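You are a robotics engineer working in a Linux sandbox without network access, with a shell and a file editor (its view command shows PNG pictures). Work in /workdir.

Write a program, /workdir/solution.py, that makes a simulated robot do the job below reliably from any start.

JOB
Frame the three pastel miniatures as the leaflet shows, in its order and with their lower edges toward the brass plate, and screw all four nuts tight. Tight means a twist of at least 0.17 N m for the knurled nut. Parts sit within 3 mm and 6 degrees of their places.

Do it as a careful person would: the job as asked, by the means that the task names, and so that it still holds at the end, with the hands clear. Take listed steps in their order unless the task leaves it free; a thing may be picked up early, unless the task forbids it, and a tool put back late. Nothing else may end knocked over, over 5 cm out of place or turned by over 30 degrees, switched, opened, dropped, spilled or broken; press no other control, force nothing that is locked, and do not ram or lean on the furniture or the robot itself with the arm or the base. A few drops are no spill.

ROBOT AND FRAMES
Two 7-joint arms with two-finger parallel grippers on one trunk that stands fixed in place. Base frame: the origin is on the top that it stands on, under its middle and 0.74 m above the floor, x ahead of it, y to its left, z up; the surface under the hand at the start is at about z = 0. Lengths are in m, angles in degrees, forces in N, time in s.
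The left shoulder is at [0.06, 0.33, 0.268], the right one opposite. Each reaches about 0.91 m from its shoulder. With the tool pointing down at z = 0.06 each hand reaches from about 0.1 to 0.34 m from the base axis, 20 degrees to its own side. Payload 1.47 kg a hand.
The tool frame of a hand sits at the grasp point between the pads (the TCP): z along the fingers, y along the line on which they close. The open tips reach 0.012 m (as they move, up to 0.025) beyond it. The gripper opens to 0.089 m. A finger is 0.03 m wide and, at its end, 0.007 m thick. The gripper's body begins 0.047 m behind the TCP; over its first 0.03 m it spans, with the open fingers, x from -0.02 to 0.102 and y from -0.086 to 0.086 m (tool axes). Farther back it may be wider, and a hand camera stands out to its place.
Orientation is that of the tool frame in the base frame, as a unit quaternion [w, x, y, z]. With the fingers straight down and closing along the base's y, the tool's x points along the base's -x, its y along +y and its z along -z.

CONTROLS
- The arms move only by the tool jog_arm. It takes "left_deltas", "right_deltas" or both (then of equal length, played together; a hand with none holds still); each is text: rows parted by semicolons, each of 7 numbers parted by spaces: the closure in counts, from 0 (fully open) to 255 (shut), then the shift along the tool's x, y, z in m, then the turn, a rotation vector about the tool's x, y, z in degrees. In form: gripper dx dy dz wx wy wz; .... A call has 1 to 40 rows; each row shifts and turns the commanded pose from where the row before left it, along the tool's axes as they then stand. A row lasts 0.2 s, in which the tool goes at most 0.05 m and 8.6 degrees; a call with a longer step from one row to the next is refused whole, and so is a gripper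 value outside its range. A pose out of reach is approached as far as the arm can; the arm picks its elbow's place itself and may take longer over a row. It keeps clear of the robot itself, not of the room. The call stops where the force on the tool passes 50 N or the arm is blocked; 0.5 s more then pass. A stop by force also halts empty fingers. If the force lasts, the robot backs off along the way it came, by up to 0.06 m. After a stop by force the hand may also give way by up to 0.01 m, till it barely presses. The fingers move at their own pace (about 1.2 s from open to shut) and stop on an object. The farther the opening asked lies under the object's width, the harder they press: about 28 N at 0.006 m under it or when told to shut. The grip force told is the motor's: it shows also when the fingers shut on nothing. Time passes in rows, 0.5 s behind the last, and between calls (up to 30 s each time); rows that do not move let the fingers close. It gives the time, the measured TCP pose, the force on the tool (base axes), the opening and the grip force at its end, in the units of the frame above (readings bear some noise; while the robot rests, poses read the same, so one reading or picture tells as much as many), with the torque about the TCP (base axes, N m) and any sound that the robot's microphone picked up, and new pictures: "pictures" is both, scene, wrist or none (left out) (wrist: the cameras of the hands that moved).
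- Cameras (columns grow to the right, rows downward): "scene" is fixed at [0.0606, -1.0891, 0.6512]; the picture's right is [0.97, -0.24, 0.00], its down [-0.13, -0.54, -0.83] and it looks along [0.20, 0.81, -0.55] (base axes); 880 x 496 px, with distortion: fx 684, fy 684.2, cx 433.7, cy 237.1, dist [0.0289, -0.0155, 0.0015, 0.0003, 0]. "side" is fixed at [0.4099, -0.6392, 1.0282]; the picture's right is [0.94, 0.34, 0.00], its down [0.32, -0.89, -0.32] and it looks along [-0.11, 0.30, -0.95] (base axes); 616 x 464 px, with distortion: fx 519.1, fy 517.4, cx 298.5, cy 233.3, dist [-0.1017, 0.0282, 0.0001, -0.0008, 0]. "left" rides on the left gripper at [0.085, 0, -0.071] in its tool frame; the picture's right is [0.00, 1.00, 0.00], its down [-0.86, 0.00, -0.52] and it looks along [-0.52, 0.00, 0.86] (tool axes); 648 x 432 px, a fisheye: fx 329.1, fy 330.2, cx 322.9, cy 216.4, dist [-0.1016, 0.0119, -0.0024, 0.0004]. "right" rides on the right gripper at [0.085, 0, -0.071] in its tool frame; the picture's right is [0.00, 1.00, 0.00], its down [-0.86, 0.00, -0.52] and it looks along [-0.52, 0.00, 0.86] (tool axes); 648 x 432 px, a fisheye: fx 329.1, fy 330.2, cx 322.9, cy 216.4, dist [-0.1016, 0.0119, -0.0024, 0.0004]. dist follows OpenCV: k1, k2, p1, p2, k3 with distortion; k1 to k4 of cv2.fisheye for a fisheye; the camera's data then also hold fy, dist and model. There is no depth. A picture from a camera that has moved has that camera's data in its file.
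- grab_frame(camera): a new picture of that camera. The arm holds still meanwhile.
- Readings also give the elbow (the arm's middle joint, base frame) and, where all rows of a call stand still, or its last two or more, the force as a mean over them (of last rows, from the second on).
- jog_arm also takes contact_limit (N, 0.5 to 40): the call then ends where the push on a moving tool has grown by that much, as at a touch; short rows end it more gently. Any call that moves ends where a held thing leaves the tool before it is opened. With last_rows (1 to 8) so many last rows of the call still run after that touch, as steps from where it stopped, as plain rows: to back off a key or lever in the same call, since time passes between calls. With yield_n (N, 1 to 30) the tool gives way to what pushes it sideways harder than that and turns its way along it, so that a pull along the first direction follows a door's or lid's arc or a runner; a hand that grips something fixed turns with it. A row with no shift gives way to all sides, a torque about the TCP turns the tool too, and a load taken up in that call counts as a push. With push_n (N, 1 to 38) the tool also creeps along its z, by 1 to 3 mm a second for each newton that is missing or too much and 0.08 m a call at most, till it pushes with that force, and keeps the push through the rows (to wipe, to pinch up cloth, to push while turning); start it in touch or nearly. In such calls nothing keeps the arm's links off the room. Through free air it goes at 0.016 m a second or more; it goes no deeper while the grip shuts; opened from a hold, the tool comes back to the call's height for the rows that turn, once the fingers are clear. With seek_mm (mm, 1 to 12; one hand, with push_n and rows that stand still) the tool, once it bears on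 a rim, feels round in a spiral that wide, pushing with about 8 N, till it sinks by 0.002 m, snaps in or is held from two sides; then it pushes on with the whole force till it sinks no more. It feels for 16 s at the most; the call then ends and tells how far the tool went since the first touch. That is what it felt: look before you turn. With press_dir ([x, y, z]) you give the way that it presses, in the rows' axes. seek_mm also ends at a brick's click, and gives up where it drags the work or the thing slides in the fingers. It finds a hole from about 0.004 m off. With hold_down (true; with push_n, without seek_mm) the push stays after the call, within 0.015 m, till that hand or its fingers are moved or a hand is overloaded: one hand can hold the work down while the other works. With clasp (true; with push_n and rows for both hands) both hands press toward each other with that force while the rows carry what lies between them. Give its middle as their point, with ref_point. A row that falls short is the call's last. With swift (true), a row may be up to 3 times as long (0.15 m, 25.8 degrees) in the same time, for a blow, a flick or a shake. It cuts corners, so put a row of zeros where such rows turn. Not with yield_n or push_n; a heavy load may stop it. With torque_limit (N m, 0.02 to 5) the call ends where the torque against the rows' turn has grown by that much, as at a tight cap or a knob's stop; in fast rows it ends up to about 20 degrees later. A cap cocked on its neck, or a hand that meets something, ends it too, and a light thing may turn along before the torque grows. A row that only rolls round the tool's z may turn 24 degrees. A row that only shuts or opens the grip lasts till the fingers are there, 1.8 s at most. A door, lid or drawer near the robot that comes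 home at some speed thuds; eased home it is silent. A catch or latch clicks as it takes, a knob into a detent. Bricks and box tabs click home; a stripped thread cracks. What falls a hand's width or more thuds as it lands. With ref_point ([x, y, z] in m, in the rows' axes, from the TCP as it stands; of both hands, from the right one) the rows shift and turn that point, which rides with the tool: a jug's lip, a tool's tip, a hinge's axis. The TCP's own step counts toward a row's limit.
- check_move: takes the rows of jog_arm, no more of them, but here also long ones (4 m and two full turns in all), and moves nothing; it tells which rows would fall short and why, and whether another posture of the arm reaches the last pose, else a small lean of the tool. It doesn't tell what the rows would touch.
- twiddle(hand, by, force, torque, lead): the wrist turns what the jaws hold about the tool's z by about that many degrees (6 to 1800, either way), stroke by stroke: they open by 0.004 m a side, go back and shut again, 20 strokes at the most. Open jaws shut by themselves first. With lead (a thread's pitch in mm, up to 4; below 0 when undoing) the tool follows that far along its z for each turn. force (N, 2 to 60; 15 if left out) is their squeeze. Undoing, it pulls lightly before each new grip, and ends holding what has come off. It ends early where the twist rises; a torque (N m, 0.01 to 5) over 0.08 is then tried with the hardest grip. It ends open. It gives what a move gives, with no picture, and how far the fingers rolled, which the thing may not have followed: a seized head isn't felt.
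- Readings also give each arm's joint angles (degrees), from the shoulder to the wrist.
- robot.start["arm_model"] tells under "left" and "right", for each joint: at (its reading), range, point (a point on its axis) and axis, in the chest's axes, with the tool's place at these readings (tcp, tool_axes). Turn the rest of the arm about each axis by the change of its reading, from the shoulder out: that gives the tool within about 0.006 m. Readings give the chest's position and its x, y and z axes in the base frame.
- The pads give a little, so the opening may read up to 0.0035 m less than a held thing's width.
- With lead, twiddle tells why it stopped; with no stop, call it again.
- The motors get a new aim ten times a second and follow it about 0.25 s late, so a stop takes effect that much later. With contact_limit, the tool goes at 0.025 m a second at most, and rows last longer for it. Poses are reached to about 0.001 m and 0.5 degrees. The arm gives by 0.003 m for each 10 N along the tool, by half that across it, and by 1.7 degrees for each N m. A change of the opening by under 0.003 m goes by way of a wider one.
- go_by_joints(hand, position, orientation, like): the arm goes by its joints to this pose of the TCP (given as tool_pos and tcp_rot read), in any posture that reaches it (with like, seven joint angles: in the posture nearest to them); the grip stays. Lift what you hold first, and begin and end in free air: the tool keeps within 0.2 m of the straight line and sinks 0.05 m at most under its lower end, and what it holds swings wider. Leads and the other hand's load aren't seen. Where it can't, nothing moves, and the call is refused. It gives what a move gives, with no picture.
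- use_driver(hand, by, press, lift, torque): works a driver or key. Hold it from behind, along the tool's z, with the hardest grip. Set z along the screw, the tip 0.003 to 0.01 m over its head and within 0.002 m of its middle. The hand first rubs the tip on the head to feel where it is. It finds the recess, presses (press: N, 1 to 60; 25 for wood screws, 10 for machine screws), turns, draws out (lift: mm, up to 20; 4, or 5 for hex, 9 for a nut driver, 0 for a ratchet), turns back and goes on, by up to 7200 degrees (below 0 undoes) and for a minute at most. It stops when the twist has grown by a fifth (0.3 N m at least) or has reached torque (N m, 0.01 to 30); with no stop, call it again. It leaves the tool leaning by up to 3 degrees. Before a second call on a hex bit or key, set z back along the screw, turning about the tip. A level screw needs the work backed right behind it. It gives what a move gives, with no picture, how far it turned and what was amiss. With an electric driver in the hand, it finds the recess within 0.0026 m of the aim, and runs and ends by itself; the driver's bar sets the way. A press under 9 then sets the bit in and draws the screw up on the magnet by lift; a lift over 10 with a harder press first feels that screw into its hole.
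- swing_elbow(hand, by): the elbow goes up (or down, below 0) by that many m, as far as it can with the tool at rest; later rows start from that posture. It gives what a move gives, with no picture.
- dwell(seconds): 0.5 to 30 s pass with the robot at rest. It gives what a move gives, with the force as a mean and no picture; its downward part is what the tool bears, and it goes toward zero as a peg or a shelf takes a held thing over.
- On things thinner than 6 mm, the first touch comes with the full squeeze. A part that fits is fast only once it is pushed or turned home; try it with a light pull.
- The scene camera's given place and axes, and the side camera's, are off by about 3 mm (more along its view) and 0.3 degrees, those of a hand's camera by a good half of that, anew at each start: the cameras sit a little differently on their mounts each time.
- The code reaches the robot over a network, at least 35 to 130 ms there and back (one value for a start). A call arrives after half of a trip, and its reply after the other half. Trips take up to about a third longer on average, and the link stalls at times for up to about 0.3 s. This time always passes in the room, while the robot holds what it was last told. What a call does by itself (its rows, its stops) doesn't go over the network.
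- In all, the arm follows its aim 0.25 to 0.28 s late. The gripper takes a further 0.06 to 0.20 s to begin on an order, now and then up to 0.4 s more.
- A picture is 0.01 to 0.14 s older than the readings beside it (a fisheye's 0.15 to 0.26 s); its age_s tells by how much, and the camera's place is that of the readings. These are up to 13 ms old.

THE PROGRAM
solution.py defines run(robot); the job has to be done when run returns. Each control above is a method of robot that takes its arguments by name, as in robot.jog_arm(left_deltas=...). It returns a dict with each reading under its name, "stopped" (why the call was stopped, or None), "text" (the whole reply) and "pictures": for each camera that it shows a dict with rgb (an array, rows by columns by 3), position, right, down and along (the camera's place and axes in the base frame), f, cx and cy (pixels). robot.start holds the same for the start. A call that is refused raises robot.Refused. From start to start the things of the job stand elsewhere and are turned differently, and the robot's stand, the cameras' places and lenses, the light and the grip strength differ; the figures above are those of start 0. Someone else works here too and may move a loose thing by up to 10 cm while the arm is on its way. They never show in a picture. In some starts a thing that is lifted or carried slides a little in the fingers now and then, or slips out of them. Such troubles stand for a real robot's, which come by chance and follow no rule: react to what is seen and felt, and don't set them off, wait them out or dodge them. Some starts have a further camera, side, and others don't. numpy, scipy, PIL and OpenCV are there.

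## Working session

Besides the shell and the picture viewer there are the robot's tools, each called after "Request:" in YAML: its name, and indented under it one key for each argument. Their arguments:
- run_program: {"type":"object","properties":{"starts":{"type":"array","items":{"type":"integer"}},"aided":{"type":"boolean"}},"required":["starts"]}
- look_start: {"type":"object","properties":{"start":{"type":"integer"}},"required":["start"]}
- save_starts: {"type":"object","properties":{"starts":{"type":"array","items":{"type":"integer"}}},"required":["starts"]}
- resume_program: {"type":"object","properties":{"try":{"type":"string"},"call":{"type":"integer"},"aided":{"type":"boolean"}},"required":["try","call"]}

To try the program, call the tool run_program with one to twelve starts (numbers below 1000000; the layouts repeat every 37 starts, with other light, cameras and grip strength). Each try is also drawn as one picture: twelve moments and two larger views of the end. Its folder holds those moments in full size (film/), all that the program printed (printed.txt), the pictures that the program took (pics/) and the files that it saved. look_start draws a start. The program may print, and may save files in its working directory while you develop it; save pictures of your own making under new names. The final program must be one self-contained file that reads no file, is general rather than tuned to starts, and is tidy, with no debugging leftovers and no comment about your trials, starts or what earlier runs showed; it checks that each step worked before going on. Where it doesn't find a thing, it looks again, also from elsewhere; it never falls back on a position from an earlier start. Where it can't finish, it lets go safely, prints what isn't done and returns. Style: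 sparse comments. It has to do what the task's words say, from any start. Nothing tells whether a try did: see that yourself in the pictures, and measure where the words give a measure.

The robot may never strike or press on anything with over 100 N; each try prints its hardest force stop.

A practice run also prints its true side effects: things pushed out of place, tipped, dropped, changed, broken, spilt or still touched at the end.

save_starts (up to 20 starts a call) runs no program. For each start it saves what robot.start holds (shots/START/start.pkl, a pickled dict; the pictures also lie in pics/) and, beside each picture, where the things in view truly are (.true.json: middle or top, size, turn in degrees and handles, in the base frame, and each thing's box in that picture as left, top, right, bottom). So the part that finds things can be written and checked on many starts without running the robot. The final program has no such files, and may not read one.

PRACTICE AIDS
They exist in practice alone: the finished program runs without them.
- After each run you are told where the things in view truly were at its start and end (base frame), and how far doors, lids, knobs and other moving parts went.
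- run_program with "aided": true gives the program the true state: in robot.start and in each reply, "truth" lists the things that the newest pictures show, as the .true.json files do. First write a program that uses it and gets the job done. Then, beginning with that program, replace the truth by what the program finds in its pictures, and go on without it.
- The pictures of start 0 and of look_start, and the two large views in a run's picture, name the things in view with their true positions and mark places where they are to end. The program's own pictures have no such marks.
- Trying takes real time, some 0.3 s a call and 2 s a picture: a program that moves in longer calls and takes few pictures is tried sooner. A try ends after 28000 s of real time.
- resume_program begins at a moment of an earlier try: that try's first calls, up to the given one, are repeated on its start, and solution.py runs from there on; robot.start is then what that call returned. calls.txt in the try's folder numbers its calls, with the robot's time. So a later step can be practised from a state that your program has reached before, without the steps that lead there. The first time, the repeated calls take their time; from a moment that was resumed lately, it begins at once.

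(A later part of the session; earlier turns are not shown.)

```bash
cd /workdir; cat dev/p7_bench.py dev/p7_scout.py
```

```text
# ---------------------------------------------------------------- the bench: what is where

class Part:
    def __init__(self, kind, name, T=None, support=1.0):
        self.kind, self.name, self.T, self.support = kind, name, T, support
        self.seat, self.face, self.tight = None, None, False

    @property
    def middle(self):
        return middle_of(self.kind, self.T)

    @property
    def squared(self):
        """Its pose once the pads have closed on it: a bar rolls until its sides are upright."""
        roll = np.degrees(np.arctan2(self.T[2, 0], self.T[2, 2])) if self.name == "bar" else 0
        return self.T @ turned_about([0, 0, -SIZE[self.kind][2] / 2], Y, roll)

    def is_near(self, other, distance):
        return other.T is not None and np.linalg.norm((other.middle - self.middle)[:2]) < distance

    def lies_on(self, other):
        return (self.name != other.name and self.middle[2] > other.middle[2] + 0.003
                and room_to_boxes(self.balls(), [other.box()]) < 0.003)

    def balls(self):
        return placed(self.T, part_balls(self.kind))

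    def box(self, margin=0.0):
        return box(self.T, np.add(SIZE[self.kind], [2 * margin, 2 * margin, 0]))


class Bench:
    GAZE = unit([-0.26, 0, 0.966])

    def __init__(self, robot):
        self.robot = robot
        readings = dict(robot.start)
        self.left, self.right = self.hands = [Hand(robot, side, readings) for side in ("left", "right")]
        self.frame = self.board = self.leaflet = self.grey = None
        self.pane = Part("pane", "pane")
        self.parts, self.failed, self.kept_free = [self.pane], [], MAST

    @property
    def main(self):
        return self.by_reach(self.frame[:3, 3])[0]

    @property
    def stand(self):
        """Where the pane lies while it is on its rests."""
        return self.board @ pose([*PANE_STAND, REST_TOP + SIZE["pane"][2]], rot(Z, -90))

    def seated(self):
        return [p for p in self.parts if p.seat is not None]

    def other(self, hand):
        return self.right if hand is self.left else self.left

    def fixtures(self):
        """The table and, once the board is known, what stands round it: rests, leaflet, wall, peg rail, shelf."""
        boxes = [block(np.eye(4), [-2, -2, -1], [2, 2, 0])]
        if self.board is not None:
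            B, (x, y) = self.board, PANE_STAND
            boxes += [block(B, [*BOARD_MIDDLE - BOARD_HALF, -0.1], [*BOARD_MIDDLE + BOARD_HALF, BOARD_TOP]),
                      *(box(B @ pose([x, y + side, REST_TOP]), (0.07, 0.01, 0.03)) for side in (-0.072, 0.072)),
                      self.leaflet_box(),
                      block(B, [-2, 0.32, 0], [2, 1, 2]), block(B, [-0.53, 0.23, 0.38], [0.13, 1, 0.52]),
                      block(B, [-2, 0.07, 0.7], [2, 1, 2])]
        return boxes

    def leaflet_box(self):
        if self.leaflet is None:
            return block(self.board @ pose([0, 0.105, 0.006], LEAFLET_SLOPE), [-0.285, -0.007, -0.3], [0.285, 0.31, 0])
        return block(self.leaflet @ pose(R=LEAFLET_SLOPE), [-0.213, -0.007, -0.3], [0.213, 0.3, 0.003])

    def frame_boxes(self):
        if self.frame is None:
            return []
        return [box(self.frame, SIZE["frame"])] + [
            box(self.frame @ pose([*stud, STUD_TOP - MAT_TOP]), (0.006, 0.006, STUD_TOP - MAT_TOP)) for stud in STUDS]

    def part_boxes(self, *but):
        return [p.box(0 if p.seat is not None else 0.002) for p in self.parts if p.T is not None and p not in but]

    def off_board(self, points):
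        """How far each point lies outside the board's two pairs of edges."""
        return np.abs(apply(inv(self.board), points)[..., :2] - BOARD_MIDDLE) - BOARD_HALF

    def resting(self, kind, middle, yaw, on_side=False):
        """The poses a part can lie in with its middle over this point: flat, propped up, or on top of things."""
        (w, l, t), R = SIZE[kind], rot(Z, yaw)
        span = (t, 0.004 if kind == "nut" else l) if on_side else (w, l)
        foot = sheet(pose(R=R), *np.array(span) / 2, min(span) / 12).reshape(-1, 3)
        foot = foot[np.linalg.norm(foot, axis=1) < (0.0115 if kind == "nut" else l)]
        others = [p.box() for p in self.parts if p.T is not None and (p.kind != "pane" or middle[2] > 0.024)
                  and (not kind.endswith(kind_of(p.name)) or np.linalg.norm((p.middle - middle)[:2]) > 0.015)]
        bare, poses = self.fixtures()[:2], []
        near = [b for b in self.fixtures()[2:4] + self.frame_boxes() + others
                if room_to_boxes(np.array([[*middle, l / 2 + w / 4]]), [b]) < 0.02]
        for boxes in [bare, bare + near][:1 + bool(near)]:
            for aside in 0.004 * np.vstack([0 * Z, self.board[:3, :2].T, -self.board[:3, :2].T]):
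                T = shifted(settled(foot, middle + aside, (w if on_side else t) / 2, boxes), -aside)
                T = T @ pose(R=R @ rot(Y, 90 * on_side)) @ pose([0, 0, t / 2])
                if all(distance > 0.003 or angle > 0.3 / l for distance, angle in (gap(T, P) for P in poses)):
                    poses.append(T)
        return poses

    def space(self, hand, *but, alone=False):
        """What the hand must avoid; alone supposes the other arm has been parked."""
        other = self.other(hand)
        balls = other.balls()
        if alone and not other.parked:
            T, q = self.parking(other)[0]
            balls = np.vstack([other.chain.balls(q)[1], placed(T, other.shape())])
        return Space(hand, balls, self.fixtures() + self.frame_boxes() + self.part_boxes(*but))

    def go(self, hand, *poses):
        """Takes the empty hand to the first pose, in a posture that also serves the others; tells if it got there."""
        space, shape = self.space(hand), hand.shape()
        for q in itertools.islice(space.postures(poses, shape), 4):
            route = space.route(hand.joints, q, shape)
            try:
                if route is not None:
                    for stop in route[:-1]:
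                        hand.swing(stop, hand.chain.forward(stop)[0])
                    hand.swing(q, poses[0])
                    return True
            except Trouble:
                continue
        return False

    def carry(self, hand, *poses):
        found = self.space(hand).carry(hand.joints, hand.aim, poses, hand.shape())
        if found is None:
            raise Trouble(f"there is no way to carry the {hand.load.name}")
        hand.move(*found[0], step=0.025)

    def parking(self, hand):
        """Tool poses and joint angles at which the hand can wait, those most out of the other arm's way first."""
        if hand.waits is None:
            space, shape = Space(hand, MAST, self.fixtures()), hand_balls(OPEN)
            busy = np.linspace(self.other(hand).chain.shoulder, apply(self.board, [0.05, -0.1, 0]), 6)
            spots = [pose(hand.chain.shoulder * [1, 1, 0] + rot(Z, a) @ [span, 0, 0.26], downward(a + turn))
                     for a in range(-120, 121, 10) for span, turn in ((0.42, 0), (0.3, 0), (0.3, 90), (0.3, -90))]
            spots = [T for T in spots
                     if abs(apply(inv(self.board), T[:3, 3])[0]) < 0.85 and space.tool_room(T, shape) > 0.06]
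            spots.sort(key=lambda T: -room_to_balls(placed(T, shape), np.c_[busy, np.zeros(6)]))
            found = ((T, q) for T in spots for q in itertools.islice(space.postures([T], shape, 0.06), 1))
            hand.waits = list(itertools.islice(found, 8))
        return hand.waits

    def park(self, hand):
        if not hand.parked:
            if not any(self.go(hand, T) for T, _ in self.parking(hand)):
                raise Trouble(f"the {hand.side} hand has no place to wait")
            hand.parked = True

    def try_park(self, hand):
        with contextlib.suppress(Trouble):
            self.park(hand)

    def look(self, hand):
        view = hand.look()
        view.blank(np.vstack([MAST, self.other(hand).balls(opaque=True), hand.balls()[:26]]))
        return view

    def gazes(self, hand, target, distance, yaws, leans=(0, 12, -12, 25, -25)):
        """Tool poses from which the camera has the target in the free half of its picture."""
        outward = (target - hand.chain.shoulder) * [1, 1, 0]
        for lean, yaw in itertools.product(leans, yaws):
            R = rot(np.cross(outward, Z), lean) @ downward(yaw)
            yield pose(target - R @ (hand.mount[:3, 3] + distance * self.GAZE), R)

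    def look_at(self, hand, target, distance, yaws=None):
        if yaws is None:
            now, outward = heading(hand.aim[:3, 0]), heading(target - hand.chain.shoulder)
            yaws = sorted(outward + np.arange(-135, 136, 45), key=lambda yaw: abs(wrapped(yaw - now)))
        for T in self.gazes(hand, target, distance, yaws):
            if self.space(hand).tool_room(T, hand.shape()) > 0.025 and self.go(hand, T):
                return self.look(hand)
        return None

    def look_from(self, hand, eye, points):
        """A picture from this very place, with the points clear of the fingers."""
        across, now = np.cross(eye - hand.chain.shoulder, Z), heading(hand.aim[:3, 0])
        for lean, turn in itertools.product((0, 15, -15, 30), sorted(range(-180, 180, 30), key=abs)):
            R = rot(across, lean) @ downward(now + turn)
            T = pose(eye - R @ hand.mount[:3, 3], R)
            x, y, z = apply(inv(T @ hand.mount), points).T
            if ((np.abs(x) < z) & (y > -0.62 * z) & (y < 0.16 * z)).all():
                if self.space(hand).tool_room(T, hand.shape()) > 0.02 and self.go(hand, T):
                    return self.look(hand)
        return None

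    def by_reach(self, point):
        return sorted(self.hands, key=lambda hand: abs(np.linalg.norm((point - hand.chain.shoulder)[:2]) - 0.42))

    def glances(self):
        """The pictures of the start, then new ones from higher up and turned aside."""
        start = self.robot.start["pictures"]
        for name in sorted(start, key=lambda name: name not in ("left", "right")):
            view = View(start[name])
            view.blank(np.vstack([hand.balls() for hand in self.hands]))
            yield view
        for hand in self.hands:
            place, yaw = hand.aim[:3, 3] + 0.07 * Z, heading(hand.aim[:3, 0])
            for turn in (0, 60, 120, -60, -120):
                if self.go(hand, pose(place, downward(yaw + turn))):
                    yield self.look(hand)

    def find_frame(self):
        for view in self.glances():
            likeness, T = spot_frame(view)
            if likeness > 0.6:
                T, support = fit_frame([view], T, radii=(6, 3))
                if support > 0.8:
                    self.frame, self.board = T, level(T, 0)
                    return
        raise Trouble("the frame is not in sight")

    def check_frame(self, views):
        hiders = [p.box(0.001) for p in self.parts if p.T is not None and p.kind != "pane"] + self.frame_boxes()[1:]
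        hiders += [box(raised(h.pose @ h.hold, 0.001), np.add(SIZE[h.load.kind], 0.002)) for h in self.hands
                   if h.load and h.load.kind != "pane"]
        T, support = fit_frame(views, self.frame, hiders, (6, 3, 3))
        if support < 0.6:
            T, support = fit_frame(views, T, hiders, (20, 12, 6, 3))
        if support < 0.6:
            likeness, T = spot_frame(views[0])
            T, support = fit_frame(views, T, hiders) if likeness > 0.4 else (T, 0)
            if support < 0.6 or gap(T, self.frame)[1] > 90:
                raise Trouble("the frame cannot be made out")
        distance, angle = gap(T, self.frame)
        self.frame = T
        for part in self.seated():
            part.T = T @ part.seat
        if distance > 0.012 or angle > 6:
            raise Trouble("the frame has moved")

    def calibrate(self, hand):
        """Measures the frame from all round it, and with it the place of this hand's camera."""
        self.park(self.other(hand))
        outward, views = heading(self.frame[:3, 3] - hand.chain.shoulder), []
        for farther in (0, 0.05):
            for turn, x, distance in ((-140, 0.05, 0.19), (-70, -0.05, 0.24), (0, 0, 0.17), (70, 0.05, 0.24),
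                                      (140, -0.05, 0.19)):
                yaws = outward + turn * np.array([1, 0.8, 0.6])
                views += filter(None, [self.look_at(hand, apply(self.frame, [x, 0, 0]), distance + farther, yaws)])
            frame, mount, support = fit_mount(views, self.frame, hand.mount)
            if len(views) >= 3 and support > 0.75:
                self.frame, hand.mount = frame, mount
                return views
            with contextlib.suppress(Trouble):
                self.check_frame(views[-1:])
            views = []
        raise Trouble("the frame could not be measured")

    def measure_fixtures(self, views):
        board, support = fit(views, level(self.frame, 0), board_outline, other_colour, [0.01, 0.01, 0, 0, 0, 3])
        if support > 0.55:
            self.board = board
        tries = [fit(views, self.board @ pose([x, 0.12, 0.006]), leaflet_outline, whiter_inside,
                     [0.01, 0.01, 0, 0, 0, 2], (16, 8, 4), faint=0.06) for x in np.linspace(-0.06, 0.06, 7)]
        leaflet, support = max(tries, key=lambda found: found[1])
        if support > 0.75:
            self.leaflet = leaflet


class Scout(Bench):
    """Keeps the list of loose parts in step with the pictures."""
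    SEARCHED = (-0.54, -0.44), (0.54, 0.15)
    OVERVIEW = (-0.33, -0.04), (-0.25, -0.26), (0, -0.2), (0.28, -0.26), (0.3, -0.01)

    def loose(self, name=None):
        return [p for p in self.parts if p.seat is None and p.T is not None and p.kind != "pane"
                and name in (None, p.name)]

    def ground(self, point, radius):
        """A grid at the height of the parts' tops: round a point, or over the whole bench."""
        low, high = np.array(self.SEARCHED)
        if point is not None:
            middle = apply(inv(self.board), point)[:2]
            low, high = middle - radius, np.minimum([1, high[1]], middle + radius)
        points = sheet(self.board @ pose([*(low + high) / 2, 0.012]), *np.maximum(high - low, 0.1) / 2, CELL)
        points[..., 2] += np.interp(self.off_board(points).max(-1), [-0.02, 0.03], [BOARD_TOP, 0])
        return points

    @staticmethod
    def covers(kind, T, points, margin):
        local = apply(inv(level(T, 0)), points - (middle_of(kind, T) - T[:3, 3]))
        if kind == "nut":
            return np.hypot(local[..., 0], local[..., 1]) < SIZE[kind][0] / 2 + margin
        return (np.abs(local[..., :2]) < np.array(SIZE[kind][:2]) / 2 + margin).all(-1)

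    def fit_part(self, kind, guesses, views, radii=(6, 3, 3)):
        """The best fit from these guesses, the likeliest also tried a little aside; a flat part stays flat."""
        def tried(T, radii=radii):
            doubt = [0.004, 0.004, 0, 0, 0, 4]
            if tilt_of(T) > 1 or T[2, 3] > BOARD_TOP + SIZE[kind][2] + 0.002:
                doubt = [0.002, 0.002, 0.002, 5, 5, 0] if kind == "nut" else [0.004, 0.004, 0.0015, 3, 4, 4]
            hiders = [p.box(-0.001) for p in self.seated() if p.kind == "miniature"] if kind != "miniature" else ()
            return *fit(views, T, OUTLINES[kind], other_colour, doubt, radii, hiders), T

        if len(guesses) > 3:
            guesses = sorted(guesses, key=lambda T: -tried(T, radii[:1])[1])[:3]
        fits = sorted(map(tried, guesses), key=lambda found: -found[1])[:2]
        asides = {"miniature": [0.004 * X, 0.004 * Y], "nut": []}.get(kind, [0.006 * Y, 0.003 * X])
        for aside, sign, (_, support, T) in itertools.product(asides, (1, -1), list(fits)):
            if support > 0.3 and max(found[1] for found in fits) <= 0.85:
                fits.append(tried(T @ pose(sign * aside)))
        return max(fits, key=lambda found: found[1])[:2]

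    def recognise(self, kind, T, views):
        """The name of the part whose outline lies at T, and T with that part's sides the right way round."""
        if kind == "miniature":
            return name_picture(views, T, self.grey, self.pane.box())
        if kind == "edgewise bar":
            return ("bar", T) if is_brown(views, T, self.grey) else None
        if kind == "bar":
            holes = [hollowness(views, T @ pose([0, y, 0])) for y in STUDS[:2, 1]]
            holes = [abs(hole) for hole in holes if hole is not None] or [0]
            return (kind, T) if min(holes) > 0.12 or (max(holes) > 0.3 and is_brown(views, T, self.grey)) else None
        top, bottom = (hollowness(views, end) for end in (T, flipped(kind, T)))
        if (top or 0) > max(0.27, bottom or 0) or (top is None and bottom is not None and bottom < 0.12):
            T = flipped(kind, T)
        return (kind, T) if is_golden(views, T, self.grey) else None

    def examine(self, kind, point, yaw, views, last=(), propped=False):
        """The part of this kind that lies at the point, if any: as things rest there, as last seen, or propped up."""
        def measured(kind, guesses):
            T, support = self.fit_part(kind, self.resting(kind, point, yaw) + list(guesses), views)
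            if propped and 0.15 < support < 0.85:
                slopes = {"miniature": (14, 16), "nut": (30, 30)}.get(kind, (10, 28))
                loose = self.fit_part(kind, [flat @ pose(R=rot(X, a * slopes[0]) @ rot(Y, b * slopes[1]))
                                             for a in (0, 1, -1) for b in (0, 1, -1)], views, (10, 6, 3, 3))
                return loose if loose[1] > support + 0.05 else (T, support)
            return T, support

        flat = pose(point, rot(Z, yaw))
        if propped and not {"bar": is_brown, "nut": is_golden}.get(kind, lambda *_: True)(views, flat, self.grey):
            return None
        T, support = measured(kind, last)
        if kind == "nut" and 0.3 < support < 0.75:
            lying = [T for turn in range(0, 180, 15) for T in self.resting(kind, point, turn, on_side=True)
                     if abs(tilt_of(T) - 90) < 1]
            other = self.fit_part(kind, lying or [T], views)
            if other[1] > support + 0.08:
                T, support = other
        if kind == "bar" and 0.2 < support < 0.8:
            other = measured("edgewise bar", ())
            if other[1] > max(support + 0.05, 0.65) and tilt_of(other[0]) < 30:
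                kind, (T, support) = "edgewise bar", other
        named = support > 0.55 and self.recognise(kind, T, views)
        return Part(kind, *named, support) if named else None

    def sightings(self, views, ground, kinds, shown, propped=False):
        image, clear = chart(views, ground)
        shown = shown & (clear > 1)
        if self.grey is None:
            self.grey = np.median(image[shown & (self.off_board(ground).max(-1) < 0)], 0)
        image -= self.grey
        edges = edges_by_heading(image, shown)
        for kind in kinds:
            spots = spot_nuts(edges, image, shown) if kind == "nut" else spot_boxes(kind, edges, image)
            for cell, yaw in spots + (spot_boxes("edgewise bar", edges, image) if propped and kind == "bar" else []):
                part = shown[cell] and self.examine(kind, ground[cell], yaw + heading(self.board[:3, 0]),
                                                    best_views(views, ground[cell]), propped=propped)
                if part and not any(p.name == part.name and part.is_near(p, 0.004) for p in self.seated()):
                    shown &= ~self.covers(part.kind, part.T, ground, 0.007)
                    yield part

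    def revisit(self, part, views):
        """The part as the views show it in its known place, in a list that is empty if they don't."""
        seen = self.examine(part.kind, part.middle, heading(part.T[:3, 0]), best_views(views, part.middle), [part.T])
        return [seen] if seen and seen.name == part.name else []

    def is_gone(self, part, views, others):
        """Whether the part's place is in plain view, with nothing lying on it, and empty."""
        corners = apply(part.T, rectangle(0, 0, *np.array(SIZE[part.kind][:2]) / 2 + 0.004)[:, 0])
        return (max(clarity(view, corners).min() for view in views) > 4 and not any(p.lies_on(part) for p in others)
                and not (part.kind == "nut" and is_golden(best_views(views, part.middle, 1), part.T, self.grey))
                and not self.revisit(part, views))

    def notice(self, views, point=None, radius=0.15, but=None):
        """Brings the list up to date from new pictures: everywhere, or round a point."""
        if not views:
            return
        ground = self.ground(point, radius)
        seen = list(self.sightings(views, ground, ("miniature", "nut", "bar"),
                                   ~self.covers("frame", self.frame, ground, 0.003)))
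        for part in self.loose():
            same = [p for p in seen if p.name == part.name and (part.is_near(p, 0.015) or part.kind == "miniature")]
            seen = [p for p in seen if p not in same]
            if part is but:
                continue
            if same:
                best = max(same + self.revisit(part, views), key=lambda p: p.support)
                part.kind, part.T = best.kind, best.T
            elif self.is_gone(part, views, self.loose() + seen):
                self.parts.remove(part)
        known = self.fixtures()[2:3] + self.part_boxes()
        self.parts += [p for p in seen if p.kind != "nut" or room_to_boxes(p.balls(), known) > -0.005]

    def missing(self):
        return [name for name, count in NEEDED.items() if sum(p.name == name for p in self.parts) < count]

    def notice_perched(self, views, point=None):
        """Looks for the missing parts on top of the frame, the pane and the other parts, or propped against them."""
        ground, boxes = self.ground(point, 0.15), self.fixtures() + self.frame_boxes()[:1] + self.part_boxes()
        for name in self.missing() if views else ():
            known, best = [p for p in self.parts if p.name == name], None
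            free = np.all([np.linalg.norm((ground - p.middle)[..., :2], axis=-1) > 0.006
                           for p in self.parts if p.T is not None and kind_of(p.name) in (kind_of(name), "pane")], 0)
            for z in (0.028, 0.036, 0.044, 0.02, 0.052, 0.06):
                for part in self.sightings(views, ground * [1, 1, 0] + z * Z, [kind_of(name)], free, propped=True):
                    if (part.name == name and part.support > (best.support if best else 0.65)
                            and not any(part.is_near(p, 0.012) for p in known)
                            and room_to_boxes(part.balls(), boxes) > -0.0045):
                        best = part
                if best and best.support > 0.82:
                    break
            self.parts += [best] if best else []

    def locate(self, part, fresh, earlier=()):
        """Measures a part anew; the fresh pictures must show it by themselves, in case it has just been moved."""
        kind, before = part.kind, part.T
        T, support = self.fit_part(kind, [before], fresh, (10, 5, 3))
        first = Part(kind, part.name, T)
        for views in (fresh + list(earlier), fresh) if support > 0.55 else ():
            seen = self.examine(kind, first.middle, heading(T[:3, 0]), best_views(views, first.middle, 6), [T])
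            if seen and (seen.kind, seen.name) == (kind, part.name) and seen.is_near(first, 0.003):
                part.T = seen.T @ pose(R=rot(Z, heading(seen.T[:3, :3].T @ before[:3, 0]) * (kind == "nut")))
                return
        raise Trouble(f"the {part.name} is not where it was seen")

    def look_round(self, point):
        """Pictures of a place from three sides."""
        point, views = np.r_[point[:2], 0.02], []
        for hand in self.by_reach(point):
            self.park(self.other(hand))
            outward = heading(point - hand.chain.shoulder)
            for side in (60, 180, -60):
                eyes = (point + rot(Z, outward + side + turn) @ [out, 0, up]
                        for out, up in ((0.085, 0.19), (0.06, 0.26)) for turn in (0, 30, -30))
                views += itertools.islice(filter(None, (self.look_from(hand, eye, point[None]) for eye in eyes)), 1)
            if len(views) > 1:
                break
        self.notice(views, point, 0.2)
        self.notice_perched(views, point)
        return views

    def tour(self, hand, places, distance):
        places = [p for p in apply(self.board, [[x, y, 0] for x, y in places]) if self.by_reach(p)[0] is hand]
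        if places:
            self.park(self.other(hand))
        return list(filter(None, (self.look_at(hand, place, distance) for place in places)))

    def search(self, closely):
        places = itertools.product((-0.36, -0.18, 0, 0.18, 0.36), (-0.32, -0.16, 0.02)) if closely else self.OVERVIEW
        places, distance = list(places), 0.2 if closely else 0.3
        views = [view for hand in self.hands for view in self.tour(hand, places, distance)]
        self.notice(views)
        if closely:
            self.notice_perched(views)

    def find(self, name):
        """The loose part of this name that lies nearest the frame; one that has gone missing is searched for first."""
        for search in (lambda: self.look_round(apply(self.frame, 0.07 * X)),
                       lambda: self.look_round(apply(self.frame, -0.07 * X)), lambda: self.search(closely=False),
                       lambda: self.search(closely=True), lambda: self.look_round(self.stand[:3, 3])):
            if name in self.missing():
                search()
        if not self.loose(name):
            raise Trouble(f"no loose {name} is to be seen")
        return min(self.loose(name), key=lambda part: room_to_boxes(part.balls(), self.frame_boxes()))

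    def find_pane(self, views):
        """Measures the pane where it was last known; failing that, wherever its faint outline shows."""
        def measured(T):
            doubt = [0.01, 0.01, 0, 0, 0, 4]
            return fit(best_views(views, T[:3, 3], 4), T, pane_outline, other_colour, doubt, faint=0.04)

        T, support = measured(self.pane.T)
        if support < 0.45:
            ground = sheet(level(self.pane.T, self.stand[2, 3]), 0.28, 0.28, CELL)
            image, clear = chart(views, ground)
            spots = spot_boxes("pane", edges_by_heading(image * np.float32([4, 2, 2]), clear > 1), image)
            T, support = max((measured(pose(ground[cell], rot(Z, yaw + heading(self.pane.T[:3, 0]))))
                              for cell, yaw in spots), key=lambda found: found[1], default=(T, 0))
        if support >= 0.45:
            self.pane.T = T
        return support >= 0.45

    def survey(self):
        self.find_frame()
        self.pane.T, views = self.stand, []
        for hand in self.other(self.main), self.main:
            views += self.calibrate(hand)
            self.measure_fixtures(views)
            self.pane.T = self.stand
            views += self.tour(hand, self.OVERVIEW, 0.28)
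        self.notice(views)
        self.find_pane(views)
        if self.missing():
            self.search(closely=True)
```

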